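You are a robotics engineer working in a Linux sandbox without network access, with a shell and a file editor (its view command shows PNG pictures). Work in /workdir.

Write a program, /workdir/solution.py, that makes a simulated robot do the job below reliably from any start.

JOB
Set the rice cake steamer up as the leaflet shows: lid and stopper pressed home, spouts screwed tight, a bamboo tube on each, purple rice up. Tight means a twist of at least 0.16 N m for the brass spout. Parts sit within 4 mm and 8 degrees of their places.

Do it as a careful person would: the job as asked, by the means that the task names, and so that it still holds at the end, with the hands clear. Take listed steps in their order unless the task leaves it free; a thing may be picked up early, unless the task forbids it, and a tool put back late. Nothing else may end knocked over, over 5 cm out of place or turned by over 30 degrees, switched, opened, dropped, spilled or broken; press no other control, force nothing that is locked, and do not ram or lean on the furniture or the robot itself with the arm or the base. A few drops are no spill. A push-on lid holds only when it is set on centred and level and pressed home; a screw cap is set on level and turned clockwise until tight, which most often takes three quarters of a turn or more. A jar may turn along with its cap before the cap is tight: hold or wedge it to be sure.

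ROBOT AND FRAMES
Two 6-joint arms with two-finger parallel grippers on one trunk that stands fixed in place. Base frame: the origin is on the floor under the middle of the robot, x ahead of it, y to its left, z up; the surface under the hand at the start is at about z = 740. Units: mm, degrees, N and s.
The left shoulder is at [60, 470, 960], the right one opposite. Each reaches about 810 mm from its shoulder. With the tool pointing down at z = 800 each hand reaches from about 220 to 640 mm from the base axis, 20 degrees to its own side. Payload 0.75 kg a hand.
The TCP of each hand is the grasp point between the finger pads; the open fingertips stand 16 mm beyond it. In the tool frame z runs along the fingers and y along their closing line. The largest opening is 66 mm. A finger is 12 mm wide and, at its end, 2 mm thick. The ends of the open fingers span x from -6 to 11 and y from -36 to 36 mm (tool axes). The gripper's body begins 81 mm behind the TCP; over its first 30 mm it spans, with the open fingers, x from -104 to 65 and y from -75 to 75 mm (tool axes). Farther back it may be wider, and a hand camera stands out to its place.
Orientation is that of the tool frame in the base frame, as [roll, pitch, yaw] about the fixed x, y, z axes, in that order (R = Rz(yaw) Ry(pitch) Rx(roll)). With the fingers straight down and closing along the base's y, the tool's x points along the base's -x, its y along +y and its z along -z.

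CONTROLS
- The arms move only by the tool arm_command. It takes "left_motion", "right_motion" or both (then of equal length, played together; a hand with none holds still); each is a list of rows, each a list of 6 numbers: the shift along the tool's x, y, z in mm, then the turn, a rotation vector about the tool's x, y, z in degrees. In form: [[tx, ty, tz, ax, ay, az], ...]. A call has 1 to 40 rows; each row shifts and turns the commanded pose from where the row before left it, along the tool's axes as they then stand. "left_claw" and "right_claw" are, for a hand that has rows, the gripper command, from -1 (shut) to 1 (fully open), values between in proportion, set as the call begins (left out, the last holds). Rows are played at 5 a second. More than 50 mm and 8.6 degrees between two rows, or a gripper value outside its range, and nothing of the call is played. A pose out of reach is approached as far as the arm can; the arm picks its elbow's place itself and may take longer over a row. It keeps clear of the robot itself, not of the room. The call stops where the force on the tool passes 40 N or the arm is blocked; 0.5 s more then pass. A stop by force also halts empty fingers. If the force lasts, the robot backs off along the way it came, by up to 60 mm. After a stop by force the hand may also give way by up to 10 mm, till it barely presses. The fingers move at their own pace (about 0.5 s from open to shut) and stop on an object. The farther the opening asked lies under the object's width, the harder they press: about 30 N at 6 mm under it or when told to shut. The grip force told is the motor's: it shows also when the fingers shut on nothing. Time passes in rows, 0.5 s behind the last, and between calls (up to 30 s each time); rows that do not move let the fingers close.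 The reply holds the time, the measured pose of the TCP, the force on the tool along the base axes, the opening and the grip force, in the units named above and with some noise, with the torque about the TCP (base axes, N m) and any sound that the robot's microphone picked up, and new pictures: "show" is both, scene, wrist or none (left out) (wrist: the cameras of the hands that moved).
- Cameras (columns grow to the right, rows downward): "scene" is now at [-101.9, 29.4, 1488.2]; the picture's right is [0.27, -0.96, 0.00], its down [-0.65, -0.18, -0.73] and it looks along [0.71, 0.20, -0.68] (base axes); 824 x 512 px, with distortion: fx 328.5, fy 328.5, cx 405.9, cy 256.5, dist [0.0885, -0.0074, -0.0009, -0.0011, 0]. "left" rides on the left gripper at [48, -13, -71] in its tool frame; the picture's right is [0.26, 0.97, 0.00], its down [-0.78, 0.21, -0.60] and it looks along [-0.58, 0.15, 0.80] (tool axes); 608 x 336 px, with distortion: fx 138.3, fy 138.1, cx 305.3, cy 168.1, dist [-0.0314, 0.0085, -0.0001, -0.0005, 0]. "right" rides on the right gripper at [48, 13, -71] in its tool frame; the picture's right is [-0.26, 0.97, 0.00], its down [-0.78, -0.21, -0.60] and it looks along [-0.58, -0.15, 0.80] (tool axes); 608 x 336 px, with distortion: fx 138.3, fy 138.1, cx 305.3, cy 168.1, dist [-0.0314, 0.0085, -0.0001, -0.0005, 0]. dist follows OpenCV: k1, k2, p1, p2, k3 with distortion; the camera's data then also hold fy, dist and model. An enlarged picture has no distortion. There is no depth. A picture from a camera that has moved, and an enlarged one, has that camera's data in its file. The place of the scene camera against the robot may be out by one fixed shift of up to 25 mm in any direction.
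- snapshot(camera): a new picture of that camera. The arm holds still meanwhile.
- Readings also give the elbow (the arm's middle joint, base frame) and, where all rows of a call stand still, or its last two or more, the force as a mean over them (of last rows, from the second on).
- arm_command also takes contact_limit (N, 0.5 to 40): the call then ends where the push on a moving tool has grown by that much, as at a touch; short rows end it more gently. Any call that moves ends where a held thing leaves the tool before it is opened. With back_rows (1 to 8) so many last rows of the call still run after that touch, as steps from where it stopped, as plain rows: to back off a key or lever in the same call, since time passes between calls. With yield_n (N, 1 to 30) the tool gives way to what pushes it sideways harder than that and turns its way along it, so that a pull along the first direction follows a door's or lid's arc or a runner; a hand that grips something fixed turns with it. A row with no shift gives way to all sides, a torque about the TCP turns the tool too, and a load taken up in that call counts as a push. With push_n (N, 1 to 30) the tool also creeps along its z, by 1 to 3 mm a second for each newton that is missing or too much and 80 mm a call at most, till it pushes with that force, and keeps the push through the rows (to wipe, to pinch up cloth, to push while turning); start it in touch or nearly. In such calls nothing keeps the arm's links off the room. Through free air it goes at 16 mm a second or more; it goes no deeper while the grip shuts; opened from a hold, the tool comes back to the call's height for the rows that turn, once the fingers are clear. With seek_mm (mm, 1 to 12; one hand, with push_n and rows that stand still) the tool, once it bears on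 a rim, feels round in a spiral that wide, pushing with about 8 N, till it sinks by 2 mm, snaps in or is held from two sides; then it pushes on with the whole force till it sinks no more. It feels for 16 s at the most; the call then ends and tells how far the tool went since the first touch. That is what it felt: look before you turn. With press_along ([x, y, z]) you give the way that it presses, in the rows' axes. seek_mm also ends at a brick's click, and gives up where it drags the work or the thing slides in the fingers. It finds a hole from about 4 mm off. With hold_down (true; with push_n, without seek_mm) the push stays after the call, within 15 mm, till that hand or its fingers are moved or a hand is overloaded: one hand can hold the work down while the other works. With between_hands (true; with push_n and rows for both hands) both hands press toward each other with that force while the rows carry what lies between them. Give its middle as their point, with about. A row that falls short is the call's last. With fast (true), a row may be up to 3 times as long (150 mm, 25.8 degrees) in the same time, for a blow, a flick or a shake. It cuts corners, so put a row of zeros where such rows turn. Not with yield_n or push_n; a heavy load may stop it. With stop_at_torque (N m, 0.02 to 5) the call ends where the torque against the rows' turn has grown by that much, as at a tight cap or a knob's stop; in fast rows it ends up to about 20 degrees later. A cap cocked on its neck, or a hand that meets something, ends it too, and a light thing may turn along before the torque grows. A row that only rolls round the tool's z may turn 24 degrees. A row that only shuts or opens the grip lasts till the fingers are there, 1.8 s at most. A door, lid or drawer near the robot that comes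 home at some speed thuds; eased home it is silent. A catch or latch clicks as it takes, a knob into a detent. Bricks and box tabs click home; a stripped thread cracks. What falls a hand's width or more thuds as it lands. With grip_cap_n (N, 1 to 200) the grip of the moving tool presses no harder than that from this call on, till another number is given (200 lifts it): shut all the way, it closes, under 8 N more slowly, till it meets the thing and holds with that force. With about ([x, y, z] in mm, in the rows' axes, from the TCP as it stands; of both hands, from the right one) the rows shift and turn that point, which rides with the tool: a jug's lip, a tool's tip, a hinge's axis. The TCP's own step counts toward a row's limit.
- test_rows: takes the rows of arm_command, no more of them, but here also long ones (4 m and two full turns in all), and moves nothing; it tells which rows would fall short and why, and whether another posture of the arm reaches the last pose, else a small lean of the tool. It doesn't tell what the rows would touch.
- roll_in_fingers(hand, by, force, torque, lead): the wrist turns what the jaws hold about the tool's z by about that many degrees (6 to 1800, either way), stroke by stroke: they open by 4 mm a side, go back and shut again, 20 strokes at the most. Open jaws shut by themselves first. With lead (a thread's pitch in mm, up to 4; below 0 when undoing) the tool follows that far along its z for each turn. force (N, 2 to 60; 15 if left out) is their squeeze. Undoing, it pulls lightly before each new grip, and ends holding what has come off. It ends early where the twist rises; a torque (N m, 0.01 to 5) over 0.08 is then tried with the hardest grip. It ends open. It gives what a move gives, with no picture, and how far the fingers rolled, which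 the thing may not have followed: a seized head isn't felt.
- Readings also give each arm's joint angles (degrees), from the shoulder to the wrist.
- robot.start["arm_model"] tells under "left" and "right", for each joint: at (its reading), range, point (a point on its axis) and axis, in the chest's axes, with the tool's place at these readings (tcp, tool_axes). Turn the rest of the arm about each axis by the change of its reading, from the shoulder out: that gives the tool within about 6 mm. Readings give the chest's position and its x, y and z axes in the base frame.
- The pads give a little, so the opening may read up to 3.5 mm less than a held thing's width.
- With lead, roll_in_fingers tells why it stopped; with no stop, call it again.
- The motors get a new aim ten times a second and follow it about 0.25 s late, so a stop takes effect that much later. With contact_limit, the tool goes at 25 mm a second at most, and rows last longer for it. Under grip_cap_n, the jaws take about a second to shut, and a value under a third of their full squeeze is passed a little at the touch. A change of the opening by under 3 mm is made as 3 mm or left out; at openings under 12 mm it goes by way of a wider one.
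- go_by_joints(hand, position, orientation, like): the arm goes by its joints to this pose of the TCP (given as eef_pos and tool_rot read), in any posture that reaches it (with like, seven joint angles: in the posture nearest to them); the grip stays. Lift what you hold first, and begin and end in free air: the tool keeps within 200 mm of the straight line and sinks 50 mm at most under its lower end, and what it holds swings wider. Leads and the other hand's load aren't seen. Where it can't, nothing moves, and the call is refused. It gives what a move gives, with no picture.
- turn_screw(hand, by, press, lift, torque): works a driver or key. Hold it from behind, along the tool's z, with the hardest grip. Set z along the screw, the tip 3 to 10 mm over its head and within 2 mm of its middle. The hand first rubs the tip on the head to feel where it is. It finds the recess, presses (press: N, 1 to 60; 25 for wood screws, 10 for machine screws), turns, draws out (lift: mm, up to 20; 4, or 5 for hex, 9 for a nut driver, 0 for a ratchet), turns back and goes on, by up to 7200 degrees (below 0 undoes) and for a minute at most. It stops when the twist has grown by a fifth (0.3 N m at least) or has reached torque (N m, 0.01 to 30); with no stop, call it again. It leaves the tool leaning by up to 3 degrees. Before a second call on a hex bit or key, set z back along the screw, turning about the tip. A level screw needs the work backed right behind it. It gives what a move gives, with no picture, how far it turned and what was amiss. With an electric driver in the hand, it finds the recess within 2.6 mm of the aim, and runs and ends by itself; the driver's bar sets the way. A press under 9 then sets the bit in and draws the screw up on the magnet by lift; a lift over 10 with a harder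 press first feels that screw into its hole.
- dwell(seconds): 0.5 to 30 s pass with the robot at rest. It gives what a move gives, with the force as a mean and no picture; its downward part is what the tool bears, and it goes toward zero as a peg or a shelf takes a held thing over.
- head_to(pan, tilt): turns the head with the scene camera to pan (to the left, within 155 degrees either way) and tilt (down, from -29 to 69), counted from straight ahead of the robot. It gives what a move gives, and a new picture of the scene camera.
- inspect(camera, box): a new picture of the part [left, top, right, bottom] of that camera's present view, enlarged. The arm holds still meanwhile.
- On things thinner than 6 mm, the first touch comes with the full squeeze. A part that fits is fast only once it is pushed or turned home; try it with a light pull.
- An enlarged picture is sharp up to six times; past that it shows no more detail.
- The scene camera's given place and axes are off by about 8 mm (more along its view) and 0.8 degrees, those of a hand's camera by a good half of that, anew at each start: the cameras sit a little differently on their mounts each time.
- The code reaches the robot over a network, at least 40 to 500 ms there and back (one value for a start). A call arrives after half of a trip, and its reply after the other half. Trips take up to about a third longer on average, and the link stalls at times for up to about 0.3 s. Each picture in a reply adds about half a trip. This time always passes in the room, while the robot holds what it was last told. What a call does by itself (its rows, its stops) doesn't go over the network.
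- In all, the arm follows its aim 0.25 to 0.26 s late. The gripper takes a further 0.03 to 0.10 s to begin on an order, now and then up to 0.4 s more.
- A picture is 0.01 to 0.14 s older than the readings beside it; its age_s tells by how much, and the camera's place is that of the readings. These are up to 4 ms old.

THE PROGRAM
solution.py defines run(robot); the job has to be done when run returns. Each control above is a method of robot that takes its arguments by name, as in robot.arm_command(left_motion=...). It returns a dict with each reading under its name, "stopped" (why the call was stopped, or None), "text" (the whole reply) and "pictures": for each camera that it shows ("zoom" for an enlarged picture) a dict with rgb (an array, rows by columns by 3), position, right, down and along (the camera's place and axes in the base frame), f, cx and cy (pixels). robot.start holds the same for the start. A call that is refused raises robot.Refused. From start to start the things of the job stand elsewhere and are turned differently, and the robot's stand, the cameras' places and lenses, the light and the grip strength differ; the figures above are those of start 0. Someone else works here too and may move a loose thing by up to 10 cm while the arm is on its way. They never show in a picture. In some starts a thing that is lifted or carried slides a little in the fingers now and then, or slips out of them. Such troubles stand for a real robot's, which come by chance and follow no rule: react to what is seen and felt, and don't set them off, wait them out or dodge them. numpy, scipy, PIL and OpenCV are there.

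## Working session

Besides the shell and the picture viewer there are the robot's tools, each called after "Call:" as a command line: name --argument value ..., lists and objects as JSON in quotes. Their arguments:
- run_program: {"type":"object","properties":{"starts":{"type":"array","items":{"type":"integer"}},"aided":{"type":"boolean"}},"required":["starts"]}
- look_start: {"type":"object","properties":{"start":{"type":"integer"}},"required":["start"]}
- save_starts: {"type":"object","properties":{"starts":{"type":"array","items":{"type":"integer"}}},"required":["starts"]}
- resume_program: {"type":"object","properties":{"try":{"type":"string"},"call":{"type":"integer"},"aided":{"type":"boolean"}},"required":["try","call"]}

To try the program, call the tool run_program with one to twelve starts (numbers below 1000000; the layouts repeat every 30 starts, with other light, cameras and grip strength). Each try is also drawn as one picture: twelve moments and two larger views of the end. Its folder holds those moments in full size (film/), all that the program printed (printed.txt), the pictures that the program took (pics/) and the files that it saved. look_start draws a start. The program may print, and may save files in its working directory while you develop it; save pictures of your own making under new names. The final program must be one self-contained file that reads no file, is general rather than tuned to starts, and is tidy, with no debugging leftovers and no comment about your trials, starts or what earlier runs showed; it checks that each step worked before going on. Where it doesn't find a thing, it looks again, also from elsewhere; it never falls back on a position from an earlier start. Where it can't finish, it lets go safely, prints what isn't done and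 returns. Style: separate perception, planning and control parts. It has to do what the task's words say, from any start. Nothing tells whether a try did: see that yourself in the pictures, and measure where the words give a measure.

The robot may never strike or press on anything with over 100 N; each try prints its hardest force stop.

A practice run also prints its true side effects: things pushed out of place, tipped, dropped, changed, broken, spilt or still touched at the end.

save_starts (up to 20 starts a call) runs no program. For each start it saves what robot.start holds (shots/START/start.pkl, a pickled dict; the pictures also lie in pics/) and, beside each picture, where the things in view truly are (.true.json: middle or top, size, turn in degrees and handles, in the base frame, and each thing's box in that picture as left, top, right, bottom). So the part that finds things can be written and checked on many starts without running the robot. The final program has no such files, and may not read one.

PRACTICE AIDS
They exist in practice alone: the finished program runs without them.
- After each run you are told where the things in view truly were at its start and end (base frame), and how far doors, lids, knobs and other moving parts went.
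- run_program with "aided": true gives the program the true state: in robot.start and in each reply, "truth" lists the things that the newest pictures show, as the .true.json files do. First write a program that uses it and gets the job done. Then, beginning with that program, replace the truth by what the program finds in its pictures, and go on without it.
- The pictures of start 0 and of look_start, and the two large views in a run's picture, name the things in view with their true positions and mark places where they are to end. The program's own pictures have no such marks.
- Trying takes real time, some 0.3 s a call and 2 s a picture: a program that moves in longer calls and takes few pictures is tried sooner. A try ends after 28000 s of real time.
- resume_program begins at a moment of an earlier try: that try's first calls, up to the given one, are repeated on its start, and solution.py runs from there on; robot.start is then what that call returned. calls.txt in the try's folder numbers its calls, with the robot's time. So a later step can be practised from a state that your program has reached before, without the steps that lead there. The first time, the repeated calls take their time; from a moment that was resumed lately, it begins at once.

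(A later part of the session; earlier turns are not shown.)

```bash
cd /workdir; cat src/32_edges* src/36_world*
```

```text
class View:
    """A picture together with the frame of its camera."""
    DIRECTIONS, WHITE = 8, np.float32([0.07, 0.13])

    def __init__(self, picture, frame):
        self.frame, self.rgb, self.chroma, self.maps = frame, picture["rgb"], None, (None, None)
        self.size = np.array(self.rgb.shape[1::-1])
        self.focus = np.array([picture["f"], picture.get("fy", picture["f"])])
        self.centre, self.distortion = np.array([picture["cx"], picture["cy"]]), picture.get("dist")
        self.tones = cv2.GaussianBlur(np.log(self.rgb.astype(np.float32) + 12), (0, 0), 0.9)

    @property
    def eye(self):
        return self.frame.pose[:3, 3]

    def lens(self, points):
        n = points[..., :2] / np.maximum(points[..., 2:], 1e-3)
        if self.distortion is not None:
            k1, k2, p1, p2, k3 = self.distortion
            x, y = n[..., 0], n[..., 1]
            r2 = np.minimum(x * x + y * y, 9)
            gain = 1 + r2 * (k1 + r2 * (k2 + r2 * k3))
            n = np.stack([x * gain + 2 * p1 * x * y + p2 * (r2 + 2 * x * x),
                          y * gain + p1 * (r2 + 2 * y * y) + 2 * p2 * x * y], -1)
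        return n * self.focus + self.centre

    def project(self, points):
        return self.lens(apply(inv(self.frame.pose), points))

    def shows(self, pixels, border=3):
        return np.all((pixels > border) & (pixels < self.size - 1 - border), -1)

    def at(self, image, points):
        """Values of an image where some points show; zero outside the picture."""
        seen = apply(inv(self.frame.pose), points)
        pixels = self.lens(seen)
        index = np.clip(np.round(pixels), 0, self.size - 1).astype(int)
        return image[index[..., 1], index[..., 0]] * (self.shows(pixels, 0) & (seen[..., 2] > 10))

    def paint(self, names):
        """How well each pixel has one of some colours, from 0 to 1."""
        if self.chroma is None:
            tones = np.log(cv2.GaussianBlur(self.rgb, (0, 0), 1.0).astype(np.float32) + 4)
            self.chroma = tones[..., :2] - tones[..., 1:]
            greys = self.chroma[(norm(self.chroma - self.WHITE) < 0.2) & (tones[..., 1] > 4)]
            self.chroma -= np.median(np.vstack([greys, self.WHITE]), 0)
        misses = [((self.chroma - paint[:2]) / paint[2:]) ** 2 for paint in np.float32([PAINTS[n] for n in names])]
        return np.exp(-0.5 * np.min([miss[..., 0] + miss[..., 1] for miss in misses], 0))

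    def edges(self, pixels, normals, reach):
        """The strongest edges along each normal: their offsets in pixels, and weights from 0 to 1."""
        steps = np.arange(-reach - 1.5, reach + 1.6, 0.5)
        line = pixels[:, None] + steps[:, None] * normals[:, None]
        tones = sum(cv2.remap(self.tones, (line + k * normals[:, None, ::-1] * [1, -1]).astype(np.float32), None,
                              cv2.INTER_CUBIC, borderMode=cv2.BORDER_REPLICATE) for k in (-1.5, 0, 1.5)) / 3
        slope = norm(tones[:, 2:] - tones[:, :-2])
        before, at, after = slope[:, :-2], slope[:, 1:-1], slope[:, 2:]
        peaks = np.where((at > before) & (at >= after), at, 0)
        offsets = steps[2:-2] + 0.25 * (before - after) / np.minimum(before - 2 * at + after, -1e-9)
        best = np.argsort(-peaks, 1)[:, :4]
        peaks, offsets = np.take_along_axis(peaks, best, 1), np.take_along_axis(offsets, best, 1)
        return np.where(peaks > 0, offsets, 0), peaks ** 2 / (peaks ** 2 + 0.07 ** 2)

    def edge_maps(self, blur):
        """For each direction of the normal, how clearly an edge runs near each pixel."""
        level = round(np.log(blur) / np.log(1.4))
        if self.maps[0] != level:
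            tones = cv2.GaussianBlur(self.tones, (0, 0), 0.8)
            gx, gy = (cv2.Sobel(tones, -1, *order) / 8 for order in ((1, 0), (0, 1)))
            xx, xy, yy = (np.einsum("ijk,ijk->ij", a, b) for a, b in ((gx, gx), (gx, gy), (gy, gy)))
            strength, size = (xx + yy) / (xx + yy + 0.04 ** 2), 2 * np.hypot(2 * xy, xx - yy) + 1e-12
            blur, wide, maps = 1.4 ** level, int(7 * 1.4 ** level + 7) | 1, []
            for angle in np.linspace(0, 2 * np.pi, self.DIRECTIONS, endpoint=False, dtype=np.float32):
                agreement = 0.5 + ((xx - yy) * np.cos(angle) + 2 * xy * np.sin(angle)) / size
                near = cv2.GaussianBlur(strength * agreement * agreement * agreement, (0, 0), blur)
                maps.append(near - 0.6 * cv2.blur(cv2.blur(near, (wide, wide)), (wide, wide)))
            self.maps = level, np.array(maps)
        return self.maps[1]

    def edge_support(self, maps, pixels, normals):
        """Mean of the edge maps along outlines; pixels may hold many outlines."""
        which = np.round(bearing(normals) / 180 * self.DIRECTIONS).astype(int) % self.DIRECTIONS
        at = np.clip(np.round(pixels), 0, self.size - 1).astype(int)
        return (maps[which, at[..., 1], at[..., 0]] * self.shows(pixels, 1)).mean(-1)


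class Outline:
    """The edges of a kind of thing at some pose, as far as a view can show them."""

    def __init__(self, view, kind, T, blockers=(), spacing=4):
        eye = apply(inv(T), [view.eye])[0]
        edge = np.vstack([piece.outline(eye, spacing * norm(eye) / view.focus[0]) for piece in kind.pieces])
        edge = edge[~np.any([piece.hides(edge[:, :3], eye, -0.05) for piece in kind.pieces], 0)]
        whole, seen = len(edge), apply(inv(view.frame.pose) @ T, edge[:, :3])
        edge = edge[view.shows(view.lens(seen)) & (seen[:, 2] > 10)]
        for blocker in blockers:
            edge = edge[~blocker.hides(apply(T, edge[:, :3]), view.eye)]
        self.view, self.points, self.directions = view, edge[:, :3], edge[:, 3:]
        self.share = len(edge) / max(whole, 1)

    def __len__(self):
        return len(self.points)

    def at(self, T):
        """Pixels, normals, and how the pixels follow a small step of the thing."""
        seen = inv(self.view.frame.pose) @ T
        pixels = self.view.lens(apply(seen, self.points))
        by_shift = np.stack([self.view.lens(apply(seen, self.points + 0.05 * axis)) - pixels
                             for axis in np.eye(3)], -1) / 0.05
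        by_turn = np.radians(np.cross(self.points[:, None], by_shift))
        along = unit(np.einsum("nij,nj->ni", by_shift, self.directions))
        return pixels, along[:, ::-1] * [-1, 1], np.concatenate([by_shift, by_turn], -1)


class Match:
    """Fits the outlines of some things to a view, within their joint doubt."""
    SEARCH_SIZE = 5000

    def __init__(self, view, kinds, poses, spread, blockers):
        self.view, self.kinds, self.poses, self.spread, self.blockers = view, kinds, poses, spread, blockers
        self.precision = inv(spread + 1e-6 * np.eye(len(spread)))
        self.steps = np.zeros(len(spread))
        self.trace()
        scale = self.search()
        for scale in np.geomspace(scale, 0.8, 4):
            self.trace()
            self.refine(scale)
        self.refine(0.8)

    def pose(self, i):
        return self.poses[i] @ from_step(self.steps[6 * i:6 * i + 6])

    def trace(self):
        self.outlines = [Outline(self.view, kind, self.pose(i), self.blockers[i])
                         for i, kind in enumerate(self.kinds)]

    def linearise(self):
        parts = [outline.at(self.pose(i)) for i, outline in enumerate(self.outlines)]
        owner = np.repeat(np.arange(len(parts)), [len(outline) for outline in self.outlines])
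        pixels, normals, own = (np.concatenate(column) for column in zip(*parts))
        flow = np.zeros((len(owner), 2, len(parts), 6))
        flow[np.arange(len(owner)), :, owner] = own
        return pixels, normals, flow.reshape(len(owner), 2, len(self.steps)), owner

    def search(self):
        """Tries a grid over the ways in which the doubt moves the outlines most; gives the error left."""
        pixels, normals, flow, _ = self.linearise()
        if len(pixels) < 10:
            return 1.0
        some = np.linspace(0, len(pixels) - 1, min(len(pixels), 200)).astype(int)
        pixels, normals, flow = pixels[some], normals[some], flow[some]
        root = np.linalg.cholesky(self.spread + 1e-6 * np.eye(len(self.spread)))
        _, sizes, modes = np.linalg.svd(np.einsum("ni,nij->nj", normals, flow) @ root / np.sqrt(len(pixels)), False)
        if sizes[0] < 1.5:
            return 2.0
        for pitch in np.geomspace(1.2, 40, 40):
            halves = np.round(3 * sizes / pitch - 0.3).astype(int)[:6]
            if np.prod(2 * halves + 1) <= self.SEARCH_SIZE:
                break
        draws = np.array(combinations(*[np.arange(-h, h + 1) * pitch / (s + 1e-9) for h, s in zip(halves, sizes)])).T
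        steps = draws @ modes[:len(halves)] @ root.T
        support = self.view.edge_support(self.view.edge_maps(0.8 * pitch),
                                         pixels + np.einsum("nij,kj->kni", flow, steps), normals)
        self.steps = steps[np.argmax(support - 0.012 * support.max() * (draws ** 2).sum(1))]
        return max(2.0, 1.2 * pitch)

    def refine(self, scale):
        pixels, normals, flow, owner = self.linearise()
        count = len(self.kinds)
        self.information, self.pull = np.zeros((6 * count, 6 * count)), np.zeros(6 * count)
        self.scores = np.zeros(count)
        if len(pixels) == 0:
            return
        offsets, weights = self.view.edges(pixels, normals, int(2.5 * scale + 1))
        J = np.einsum("ni,nij->nj", normals, flow)
        offsets, steps = offsets + (J @ self.steps)[:, None], self.steps
        for _ in range(8):
            near = weights * np.exp(-0.5 * ((offsets - (J @ steps)[:, None]) / scale) ** 2)
            trust = 1 / (near.sum(1) + 0.15) / (4 * scale ** 2)
            self.information = J.T @ (J * (trust * near.sum(1))[:, None])
            self.pull = J.T @ (trust * (near * offsets).sum(1))
            steps = np.linalg.solve(self.information + self.precision, self.pull)
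        self.steps = steps
        hits = (weights * np.exp(-0.5 * (offsets - (J @ steps)[:, None]) ** 2)).max(1)
        self.scores = np.bincount(owner, hits, count) / np.maximum(np.bincount(owner, None, count), 1)



class World:
    """What the robot believes about itself and the table, and the looking that keeps it true."""
    GOOD_FIT = 0.42

    def __init__(self, robot):
        self.robot, self.belief, self.known, self.sounds = robot, Belief(), [], []
        self.hands = {side: Hand(self.belief, side, robot.start) for side in SIDES}
        self.head, self.pictures, self.reply = None, dict(robot.start["pictures"]), robot.start

    def note(self, reply):
        self.reply = reply
        self.sounds += [reply["heard"]] if reply.get("heard") else []
        for side, hand in self.hands.items():
            hand.note(read_pose(reply, side), reply[side + "_finger_gap"])
        return reply

    @property
    def things(self):
        return [thing for thing in self.known if not any(link.lost for link in thing.chain)]

    def all(self, *kinds):
        return [thing for thing in self.things if thing.kind in kinds]

    def one(self, kind):
        if not self.all(kind):
            raise Setback(f"the {kind.name} is not to be seen")
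        return self.all(kind)[0]

    def group(self, thing):
        """A thing and all that rides on it."""
        return [other for other in self.things if thing in other.chain]

    def add(self, kind, T, sigma):
        """A thing that is newly found, or found again."""
        thing = next((thing for thing in self.known if thing.lost and thing.kind is kind), None)
        if thing is None:
            thing = Thing(self.belief, kind, T, np.zeros(6))
            self.known.append(thing)
        thing.put(T, sigma)
        thing.lost = thing.fitted = False
        return thing

    def floor(self, spots):
        """The points of the table, a tray or the lid that lie at some places."""
        points = np.c_[spots, np.full(len(spots), TABLE)]
        for tray in self.all(BLUE_TRAY, GREEN_TRAY):
            inside = np.all(np.abs(apply(inv(tray.pose), points)[:, :2]) < [117, 132], 1)
            points[inside, 2] = TABLE + TRAY_FLOOR
        for lid in self.all(LID):
            if lean(lid.pose) < 5:
                points[norm(spots - lid.middle[:2]) < LID.radius, 2] = lid.pose[2, 3] + LID_TOP
        return points

    def aim_head(self):
        reply = self.note(self.robot.head_to(pan=0, tilt=50))
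        self.pictures["scene"] = reply["pictures"]["scene"]
        self.head = Frame(self.belief, camera_pose(self.pictures["scene"]), [13, 13, 16, 0.7, 0.7, 0.7])

    def camera(self, name):
        return self.head if name == "scene" else self.hands[name].camera

    def view(self, name, points=None, margin=0.0):
        """A new picture of a camera: whole, or enlarged around some points."""
        box = None if points is None else self.box(name, points, margin)
        if box is None:
            return View(self.robot.snapshot(camera=name)["pictures"][name], self.camera(name))
        return View(self.robot.inspect(camera=name, box=box)["pictures"]["zoom"], self.camera(name))

    def expected_view(self, name):
        """A camera's present view without a new picture; good for geometry only."""
        return View(self.pictures[name], self.camera(name))

    def box(self, name, points, margin):
        whole = self.expected_view(name)
        pixels = whole.project(points)
        pad = margin * whole.focus[0] / norm(points - whole.eye).min()
        low, high = np.maximum(pixels.min(0) - pad, 0), np.minimum(pixels.max(0) + pad, whole.size)
        share = max(*((high - low) / whole.size), 1 / 6 if name == "scene" else 1 / 4)
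        if share > 0.75 or np.any(high <= low):
            return None
        corner = np.clip((low + high - share * whole.size) / 2, 0, (1 - share) * whole.size)
        return [float(v) for v in np.round([*corner, *(corner + share * whole.size - 0.1)], 1)]

    def look(self, name, things, margin=15.0, also=()):
        """Enlarges some things in a camera and fits them; gives those that were found."""
        view = self.view(name, np.vstack([corners(thing.kind, thing.pose) for thing in things]), margin)
        return self.register(view, [*things, *also])

    def blockers(self, thing=None):
        others = [other for other in self.things if other is not thing and other.kind not in FLAT]
        return others + [hand for hand in self.hands.values() if thing is not hand.fingers]

    def shown(self, view, thing):
        """The share of a thing's outline that a view should show."""
        outline = Outline(view, thing.kind, thing.pose, self.blockers(thing))
        return outline.share if len(outline) >= 12 else 0.0

    def relation(self, view, things):
        """How the belief's errors move some things in a view, and the noise of fitting them there."""
        G = np.vstack([adjoint(inv(t.pose)) @ (t.jacobian() - view.frame.jacobian()) for t in things])
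        return G, block_diag(*[outline_noise(view, t.kind, t.pose) for t in things])

    def register(self, view, things):
        """Fits things to a view and corrects the belief with those that fit well."""
        things = [thing for thing in dict.fromkeys(things) if self.shown(view, thing) > 0.1]
        if not things:
            return []
        G, noise = self.relation(view, things)
        match = Match(view, [t.kind for t in things], [t.pose for t in things], G @ self.belief.cov @ G.T + noise,
                      [self.blockers(t) for t in things])
        good = [score > self.GOOD_FIT and colour_fits(view, t.kind, match.pose(i), self.blockers(t))
                for i, (t, score) in enumerate(zip(things, match.scores))]
        use = np.repeat(good, 6)
        self.belief.update(G, noise, match.information * np.outer(use, use), match.pull * use)
        return [thing for thing, ok in zip(things, good) if ok]

    def expect(self, thing, height, axis, value, sigma, frame=None):
        """Takes in a coordinate, in some frame, of the point at a height on a thing's axis."""
        axes, J = (np.eye(4), 0.0) if frame is None else (frame.pose, frame.jacobian())
        point, direction = apply(thing.pose, [height * UP])[0], axes[:3, axis]
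        G = np.r_[direction, np.radians(np.cross(point, direction))] @ (thing.jacobian() - J)
        error = value - (point - axes[:3, 3]) @ direction
        self.belief.update(G[None], 0.0, np.eye(1) / sigma ** 2, np.array([error]) / sigma ** 2)

    def seat(self, thing, place):
        """Takes in that a thing is fitted at a place, however it is turned there."""
        thing.attach(place.base)
        thing.fitted = True
        T = shift(*place.poses[0, :3, 3]) @ rz(bearing(thing.T[:3, 0]))
        G = adjoint(inv(thing.pose)) @ (thing.jacobian() - place.base.jacobian())
        information = np.diag([8.0, 8.0, 4.0, 8.0, 8.0, 0.0])
        self.belief.update(G, 0.0, information, information @ to_step(inv(thing.T) @ T))


def corners(kind, T):
    r = kind.radius * 0.9
    return apply(T, np.array(combinations([-r, r], [-r, r], [0, kind.height])).T)


def colour_fits(view, kind, T, blockers):
    """Whether a thing at that pose shows its proper colours, as far as it shows at all."""
    if not kind.paints:
        return True
    points = apply(T, kind.probes)
    points = points[view.shows(view.project(points))]
    for blocker in blockers:
        points = points[~blocker.hides(points, view.eye)]
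    return len(points) < 2 or view.at(view.paint(kind.paints), points).mean() > 0.25


def outline_noise(view, kind, T):
    """How far a fitted outline may mislead, from blur and from the model's simplicity."""
    middle = apply(inv(view.frame.pose) @ T, on_axis(kind.height / 2))[0]
    axes = view.frame.pose @ shift(*middle) @ rz(bearing(middle)) @ ry(np.degrees(np.arccos(unit(middle)[2])))
    across = 0.12 + 0.25 * norm(middle) / view.focus[0]
    along, about = 0.2 + 2 * across * norm(middle) / kind.size / 2, np.degrees(2 * across / kind.size)
    A = adjoint(inv(T) @ axes)
    return A @ np.diag(np.square([across, across, along, about, about, about])) @ A.T
```

```bash
cd /workdir; cat src/40_planning*
```

```text
# ======================================================================== planning

PLATFORM = Block((-400, -640, 0), (190, 640, 835))      # what the arms are mounted on
HALF_WIDTH = 610.0              # the arms stay this near the robot's middle, away from any wall
PALM_MARGIN, FINGER_MARGIN, LOAD_MARGIN = 8.0, 1.0, 2.0
HOVER, LIFT = 50.0, 40.0        # how far the hand stands back from a grasp, and how high a thing is lifted
OVER = 22.0                     # how high a carried thing arrives over the mouth of its place
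PAD_MIDDLE = 3.0                # along the tool's x
UPRIGHT_REACH = 572.0           # from the shoulder, for a hand that points straight down over the lid
ALL_ROUND = np.arange(0, 360, 10)


def tool_down(heading=0.0, tilt=0.0, roll=0.0):
    """Fingers leaning from straight down toward a heading; at roll 0 the camera is underneath."""
    return rz(heading) @ ry(180 - tilt) @ rz(roll)


class Grip:
    """A way to hold a round thing: the height on its axis, its width there, the fingers' angle to the axis
    (0: from its top), the hand's roll, and how far beyond the tool point the axis crosses the pads."""

    def __init__(self, height, width, pitch=0.0, roll=0.0, depth=0.0, spare=14.0, cost=0.0):
        self.height, self.width, self.opening, self.cost = height, width, width + spare, cost
        self.tool = shift(z=height) @ tool_down(0, pitch, roll) @ shift(x=-PAD_MIDDLE, z=-depth)

    def grasps(self, thing):
        """Tool poses in the thing's frame, all round its axis."""
        return rz(bearing(-thing.pose[2, :3]) * (not thing.upright) + ALL_ROUND) @ self.tool


NUT_GRIP = Grip(10, 30, depth=11, spare=11)
GRIPS = {
    LID: [Grip(22 + pitch / 20, 27.4, pitch, depth=8, cost=pitch / 12) for pitch in (0, 15, 30, 45, 55)],
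    CORK: [Grip(22, 28, pitch, roll, 8, cost=pitch / 15 + roll / 180)
           for pitch in (0, 15, 30, 45, 60, 75, 90) for roll in (0, 180)],
    SPOUT: [Grip(25, 21.2, pitch, roll, depth, spare, pitch / 100 + (depth - 7) / 3 + (14 - spare) / 4)
            for depth, spare in ((7, 14), (10, 14), (10, 9)) for pitch in (20, 35, 50, 65, 80, 95, 110)
            for roll in (0, 180)],
    TUBE: [Grip(height, width, pitch, roll, spare=16, cost=abs(pitch - 55) / 30 + (height > 117))
           for height, width in ((100, 36.6), (134, 33)) for pitch in (55, 40, 70, 85, 25, 100) for roll in (0, 180)]}

# Grips that free an awkwardly lying spout, to lay it down elsewhere: by the nut, end to end, or by the nozzle.
FREEING_GRIPS = [Grip(6, 30, pitch, roll, depth, 10, abs(pitch - 102) / 30 + (depth - 9) / 2)
                 for depth in (9, 11.5) for pitch in (102, 85, 120, 135, 68) for roll in (0, 180)] \
    + [Grip(20, 40, 90, roll, depth, 11, 2 + (depth - 9) / 2) for depth in (9, 12) for roll in (90, -90)] \
    + [Grip(25, 21.2, pitch, roll, 9, 10, 1) for pitch in (102, 85, 120) for roll in (0, 180)]


class Place:
    """Poses at which a thing may end, on a base or on the table, and how deep it enters on the way there."""

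    def __init__(self, base, poses, entry=0.0):
        self.base, self.poses, self.entry = base, poses, entry

    @property
    def targets(self):
        return self.poses if self.base is None else self.base.pose @ self.poses

    def only(self, index):
        return Place(self.base, self.poses[index:index + 1], self.entry)

    def offset(self, thing):
        """Where a thing's foot is, from the place, along the base axes."""
        return thing.pose[:3, 3] - self.targets[0, :3, 3]


class Plan:
    """How a hand takes a thing, and to which of a place's poses. With an infinite cost it counts as false."""

    def __init__(self, cost=np.inf, hand=None, thing=None, grip=None, grasp=None, place=None, target=0):
        self.cost, self.hand, self.thing, self.grip, self.grasp = cost, hand, thing, grip, grasp
        self.place, self.target = place, target

    def __bool__(self):
        return bool(np.isfinite(self.cost))

    def __lt__(self, other):
        return self.cost < other.cost


class Planner:
    def __init__(self, world):
        self.world, self.random = world, np.random.default_rng(0)
        self.variety = 0.0      # chance added to the costs, so that a step that failed is tried another way

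    def distance(self, hand, centres, radii, ignore=()):
        """Least distance between a set of balls and the surroundings, for each of many sets."""
        gaps = np.minimum(np.minimum(centres[..., 2] - TABLE, HALF_WIDTH - np.abs(centres[..., 1])), 60.0 + radii)
        for thing in self.world.things:
            if not any(link is hand.held or link in ignore for link in thing.chain):
                near = norm(centres - thing.middle) < thing.kind.size + radii + 70
                if near.any():
                    gaps[near] = np.minimum(gaps[near], thing.distance(centres[near]))
        other = next(h for h in self.world.hands.values() if h is not hand)
        low, high = centres.reshape(-1, 3).min(0), centres.reshape(-1, 3).max(0)
        for centre, radius in zip(*other.balls(other.joints, other.gap)):
            if norm(centre - np.clip(centre, low, high)) < radius + 130:
                gaps = np.minimum(gaps, norm(centres - centre) - radius - 15)
        return (gaps - radii).min(-1)

    def clearance(self, hand, joints, gap, load=None, ignore=()):
        """Room beyond the margins for an arm in many postures; load is a kind and its pose in the tool."""
        room = self.distance(hand, *hand.balls(joints), ignore) - PALM_MARGIN
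        palm, palm_radii = hand.balls(joints, limbs=False)
        column = np.maximum(norm(palm[..., :2] - shoulder(hand.side)[:2]) - 75, palm[..., 2] - 1020)
        room = np.minimum(room, (np.minimum(column, PLATFORM.distance(palm)) - palm_radii).min(-1) - PALM_MARGIN)
        tools, parts = hand.pose_at(joints), [(np.eye(4), finger_balls(gap), FINGER_MARGIN)]
        for T, balls, margin in parts + ([] if load is None else [(load[1], load[0].balls(), LOAD_MARGIN)]):
            room = np.minimum(room, self.distance(hand, apply(tools @ T, balls[:, :3]), balls[:, 3], ignore) - margin)
        return room

    def cost(self, hand, tools, gap, ignore=(), margin=0.0):
        """Cost of each of many short sequences of tool poses; infinite where one cannot be done."""
        joints = hand.joints_for(tools)
        room = joint_room(joints).min(1) - min(margin, 0)
        reachable = (room > 0) & (np.abs(np.diff(joints, axis=1)).max((1, 2), initial=0) < 35)
        costs = np.full(len(tools), np.inf)
        if reachable.any():
            joints, room = joints[reachable], room[reachable]
            free = self.clearance(hand, joints, gap, ignore=ignore).min(1) - margin
            costs[reachable] = np.where(free > 0, 0, np.inf) + 3 * np.exp(-np.maximum(free, 0) / 4) \
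                + 2 * np.exp(-room / 8) + np.abs(joints[:, 0, [3, 5]]).sum(1) / 200
        return costs

    def picking_costs(self, hand, tools, gap, ignore=()):
        ways = [tools @ shift(z=-HOVER), tools @ shift(z=-HOVER / 2), tools,
                shift(z=LIFT / 2) @ tools, shift(z=LIFT) @ tools]
        return self.cost(hand, np.stack(ways, 1), gap, ignore)

    def placing_costs(self, hand, tools, gap, entry, ignore=(), margin=0.0):
        ways = [shift(z=entry + OVER) @ tools, shift(z=entry / 2 + OVER / 2) @ tools, tools,
                tools @ shift(z=-HOVER / 2), tools @ shift(z=-HOVER)]
        return self.cost(hand, np.stack(ways, 1), gap, ignore, margin)

    def plan(self, hand, thing, place=None, grips=None, ignore=()):
        """The cheapest grasp with which a thing can be taken and then put at a place."""
        best = Plan()
        for grip in grips or GRIPS[thing.kind]:
            if grip.cost >= best.cost:
                continue
            grasps = grip.grasps(thing)
            costs = self.picking_costs(hand, thing.pose @ grasps, grip.opening, ignore)
            costs += grip.cost + self.variety * (self.random.random(len(costs)) + self.random.random())
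            grasps, costs = grasps[costs < best.cost], costs[None, costs < best.cost]
            if place is not None and len(grasps):
                tools = (place.targets[:, None] @ grasps).reshape(-1, 4, 4)
                _, first, index = np.unique(tools.round(2).reshape(-1, 16), True, True, axis=0)
                moved = [thing.chain[-1] if thing.fitted else thing, *ignore]
                placing = self.placing_costs(hand, tools[first], grip.opening, place.entry, moved)
                costs = costs + placing[index].reshape(len(place.poses), -1)
            if len(grasps):
                target, grasp = np.unravel_index(costs.argmin(), costs.shape)
                best = min(best, Plan(costs.min(), hand, thing, grip, grasps[grasp], place, target))
        return best

    def next_move(self, hand, things, place, grips=None):
        """A plan that takes one of some things to a place, or else one that clears the way for that."""
        tubes = [tube for tube in self.world.all(TUBE) if not tube.fitted and tube not in things]
        for count in range(len(tubes) + 1):
            options = []
            for aside in itertools.combinations(tubes, count):
                plan = min(self.plan(hand, thing, place, grips, aside) for thing in things) \
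                    or min(self.lay_better(hand, thing, place, aside) for thing in things)
                options += [(plan, aside)] if plan else []
            for plan, aside in sorted(options, key=lambda option: option[0].cost + 5 * (option[0].place is not place)):
                move = min(self.clear_away(tube, plan, aside) for tube in aside) if aside else plan
                if move:
                    return move
        return Plan()

    def lay_better(self, hand, thing, place, ignore):
        """A plan that moves a thing to where it can be taken to its place from."""
        grips = FREEING_GRIPS if thing.kind is SPOUT and not thing.upright else None
        if thing.kind is LID or not self.plan(hand, thing, None, grips, ignore):
            return Plan()
        targets = self.aside(hand, thing, thing.pose, ignore=ignore)
        if not thing.upright:
            facing = bearing(targets[:, :3, 2]) - bearing(shoulder(hand.side) - targets[:, :3, 3])
            targets = targets[np.abs(wrap(facing)) < 125]
        return self.move_so_that(hand, thing, targets, grips, ignore, lambda: self.plan(hand, thing, place, None, ignore))

    def clear_away(self, tube, plan, aside):
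        """A plan that moves a tube out of the way of another plan."""
        avoid = [spout.middle for spout in self.world.all(SPOUT) if spout.parent is None]
        avoid += list(apply(plan.thing.pose @ plan.grasp, on_axis(-90, -180)))
        others = [other for other in aside if other is not tube]
        targets = self.aside(plan.hand, tube, tube.pose, avoid)
        return self.move_so_that(plan.hand, tube, targets, None, (),
                                 lambda: self.plan(plan.hand, plan.thing, plan.place, [plan.grip], others))

    def move_so_that(self, hand, thing, targets, grips, ignore, sequel):
        """A plan that moves a thing to one of some targets, after which the sequel has a plan too."""
        for _ in range(8):
            plan = self.plan(hand, thing, Place(None, targets), grips, ignore) if len(targets) else Plan()
            if not plan:
                break
            target, was = targets[plan.target], (thing.T, thing.parent)
            thing.T, thing.parent = target, None
            possible = sequel()
            thing.T, thing.parent = was
            same = norm(apply(targets, on_axis(thing.kind.height / 2))[:, 0] - apply(target, on_axis(thing.kind.height / 2))) < 5
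            if possible:
                plan.place = Place(None, targets[same] if thing.upright else target[None])
                return plan
            targets = targets[~same]
        return Plan()

    def aside(self, hand, thing, rest, avoid=(), ignore=()):
        """Poses at free spots in which a thing rests as it does at another pose."""
        middle = apply(rest, on_axis(thing.kind.height / 2))[0]
        standing = abs(rest[2, 2]) > 0.9 or thing.kind.lying is None
        level = thing.kind.height / 2 if standing else thing.kind.lying[1]
        spots = self.free_spots(hand, thing, thing.kind.radius if standing else thing.kind.size, avoid, ignore)
        return (shift(*spots.T)[:, None] @ rz(ALL_ROUND[::2]) @ shift(*(level * UP - middle)) @ rest).reshape(-1, 4, 4)

    def viewpoint(self, hand, point):
        """A tool pose, well clear of everything, from which the hand's camera sees a point; or None."""
        headings, tilts, aside = combinations(np.arange(0, 360, 20), [0, 20, 40], [20, 90, 160])
        tools = shift(*point) @ tool_down(headings, tilts) @ shift(x=aside, z=-230.0)
        costs = self.cost(hand, tools[:, None], FULL_GAP, margin=35) + np.abs(aside - 90) / 100 + tilts / 50
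        costs += self.variety * self.random.random(len(costs))
        around = point + apply(rz(np.arange(0, 360, 45)), [[20, 0, 10]])[:, 0]
        for i in np.flatnonzero(np.isfinite(costs)):
            eye = (tools[i] @ hand.camera.T)[:3, 3]
            costs[i] += 5 * np.any([thing.hides(around, eye) for thing in self.world.all(TUBE, BOILER)], 0).mean()
        return tools[costs.argmin()] if np.isfinite(costs.min()) else None

    def inside_table(self, spots):
        """How far some places lie inside the part of the table that the trays and the boiler prove to be there."""
        known = [apply(tray.pose, np.array(combinations([-120, 120], [-135, 135], [0])).T)
                 for tray in self.world.all(*FLAT)]
        known += [boiler.middle + 75 * rz(ALL_ROUND)[:, :3, 0] for boiler in self.world.all(BOILER)]
        sides = ConvexHull(np.vstack(known)[:, :2]).equations
        return -(spots[:, :2] @ sides[:, :2].T + sides[:, 2]).max(1)

    def free_spots(self, hand, thing, radius, avoid, ignore, count=8):
        """Level places with room all round where a thing can be put aside, if it can be, far from some points."""
        spots = self.world.floor(floor_grid(15))
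        spots = spots[(self.inside_table(spots) > 25) & (spots[:, 2] < TABLE + 10)]
        costs = np.abs(norm(spots[:, :2] - shoulder(hand.side)[:2]) - 430) / 100
        for other in self.world.things:
            if other is not thing and other not in ignore:
                room = other.distance(spots + 40 * UP if other.kind is BOILER else spots + 10 * UP) - radius
                if other.kind in FLAT:
                    room = np.min([piece.distance(apply(inv(other.pose), spots + 8 * UP))
                                   for piece in other.kind.pieces if type(piece) is not Block], 0) - radius + 15
                costs += np.where(room > 22, 0, np.inf) + 3 * np.exp(-room / 40) * (other.kind not in FLAT)
        for point in avoid:
            costs += 8 * np.exp(-(norm(spots[:, :2] - point[:2]) / 100) ** 2)
        chosen = []
        for i in np.argsort(costs)[:np.isfinite(costs).sum()]:
            if len(chosen) < count and all(norm(spots[i] - s) > 35 for s in chosen):
                chosen.append(spots[i])
        return np.reshape(chosen, (-1, 3))

    def boiler_move(self, studs):
        """The shortest free slide of the boiler that brings the studs into the left arm's reach, and its cost."""
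        boiler, moves = self.world.one(BOILER), floor_grid(6, (-150, -150), (151, 151))
        far = norm(studs[:, None, :2] + moves - shoulder("left")[:2]).max(0)
        ends = np.c_[boiler.middle[:2] + moves, np.full(len(moves), TABLE + 8)]
        costs = norm(moves) / 40 + np.maximum(far - UPRIGHT_REACH + 10, 0) / 3 \
            + np.maximum(norm((ends - shoulder("right"))[:, :2]) - 670, 0) / 20 \
            + np.maximum(60 - self.inside_table(ends), 0) / 2
        start = ends[norm(moves).argmin()]
        for other in self.world.things:
            if boiler not in other.chain and other.kind is not LID:
                needed = min(BOILER.radius + (10 if other.kind in FLAT else 50), other.distance(start[None])[0] - 1)
                for share in (0.5, 1.0):
                    costs[other.distance(start + share * (ends - start)) < needed] = np.inf
        return moves[costs.argmin()], costs.min()

    def route(self, hand, goal, gap, margin=12.0):
        """A free path in joint space from where the arm is to a goal."""
        start = hand.joints
        load = None if hand.held is None else (hand.held.kind, inv(hand.pose) @ hand.held.pose)
        ends = np.maximum(self.clearance(hand, np.array([start, goal]), gap, load), -10)
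        routes = [[]] + [[raised(start, a), raised(goal, b)]
                         for a, b in sorted(zip(*combinations([0, 7, 15, 25, 35], [0, 7, 15, 25, 35])), key=sum)[1:]]
        routes += [[raised(start, a), raised(start + (goal - start) * self.random.random(6), c)
                    + self.random.normal(0, 15, 6), raised(goal, b)] for a, b, c in self.random.uniform(0, 35, (80, 3))]
        for vias in routes:
            path = subdivide(np.array([start, *np.clip(np.reshape(vias, (-1, 6)), *JOINT_RANGE.T), goal]))
            tools = hand.pose_at(path)
            away = [norm(tools[:, :3, 3] - end) + 100 * norm(tools[:, :3, 0] - x)
                    for end, x in zip(tools[[0, -1], :3, 3], tools[[0, -1], :3, 0])]
            needed = np.minimum(margin, np.minimum(*[end - 2 + 0.15 * way for end, way in zip(ends, away)]))
            if load is not None and load[0] is not SPOUT:
                leans = lean(tools @ load[1])
                if leans.max() > max(leans[0], leans[-1]) + 25:
                    continue
            if np.all(self.clearance(hand, path, gap, load) >= needed):
                return path
        raise Setback(f"no free path for the {hand.side} arm")


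def raised(joints, degrees):
    """The same posture with the arm swung up at the shoulder and the tool's lean about kept."""
    swung = joints + [0, -degrees, 0, 0, 0, 0]
    wrist = ry(degrees) @ rz(joints[3]) @ ry(joints[4]) @ rz(joints[5])
    level = np.r_[swung[:3], bearing(wrist[:3, 2]), lean(wrist), bearing(wrist[2, :3] * [-1, 1, 1])]
    return level if joint_room(level) > 0 and np.abs(level - swung).max() < 70 else swung


def subdivide(corners):
    """Joint postures along a path, close enough together to check and to follow."""
    legs = [np.linspace(a, b, 2 + int(np.max(np.abs(b - a) / [1.5, 1.5, 2, 4, 4, 6])))[1:]
            for a, b in zip(corners[:-1], corners[1:])]
    return np.vstack([corners[:1], *legs])
```

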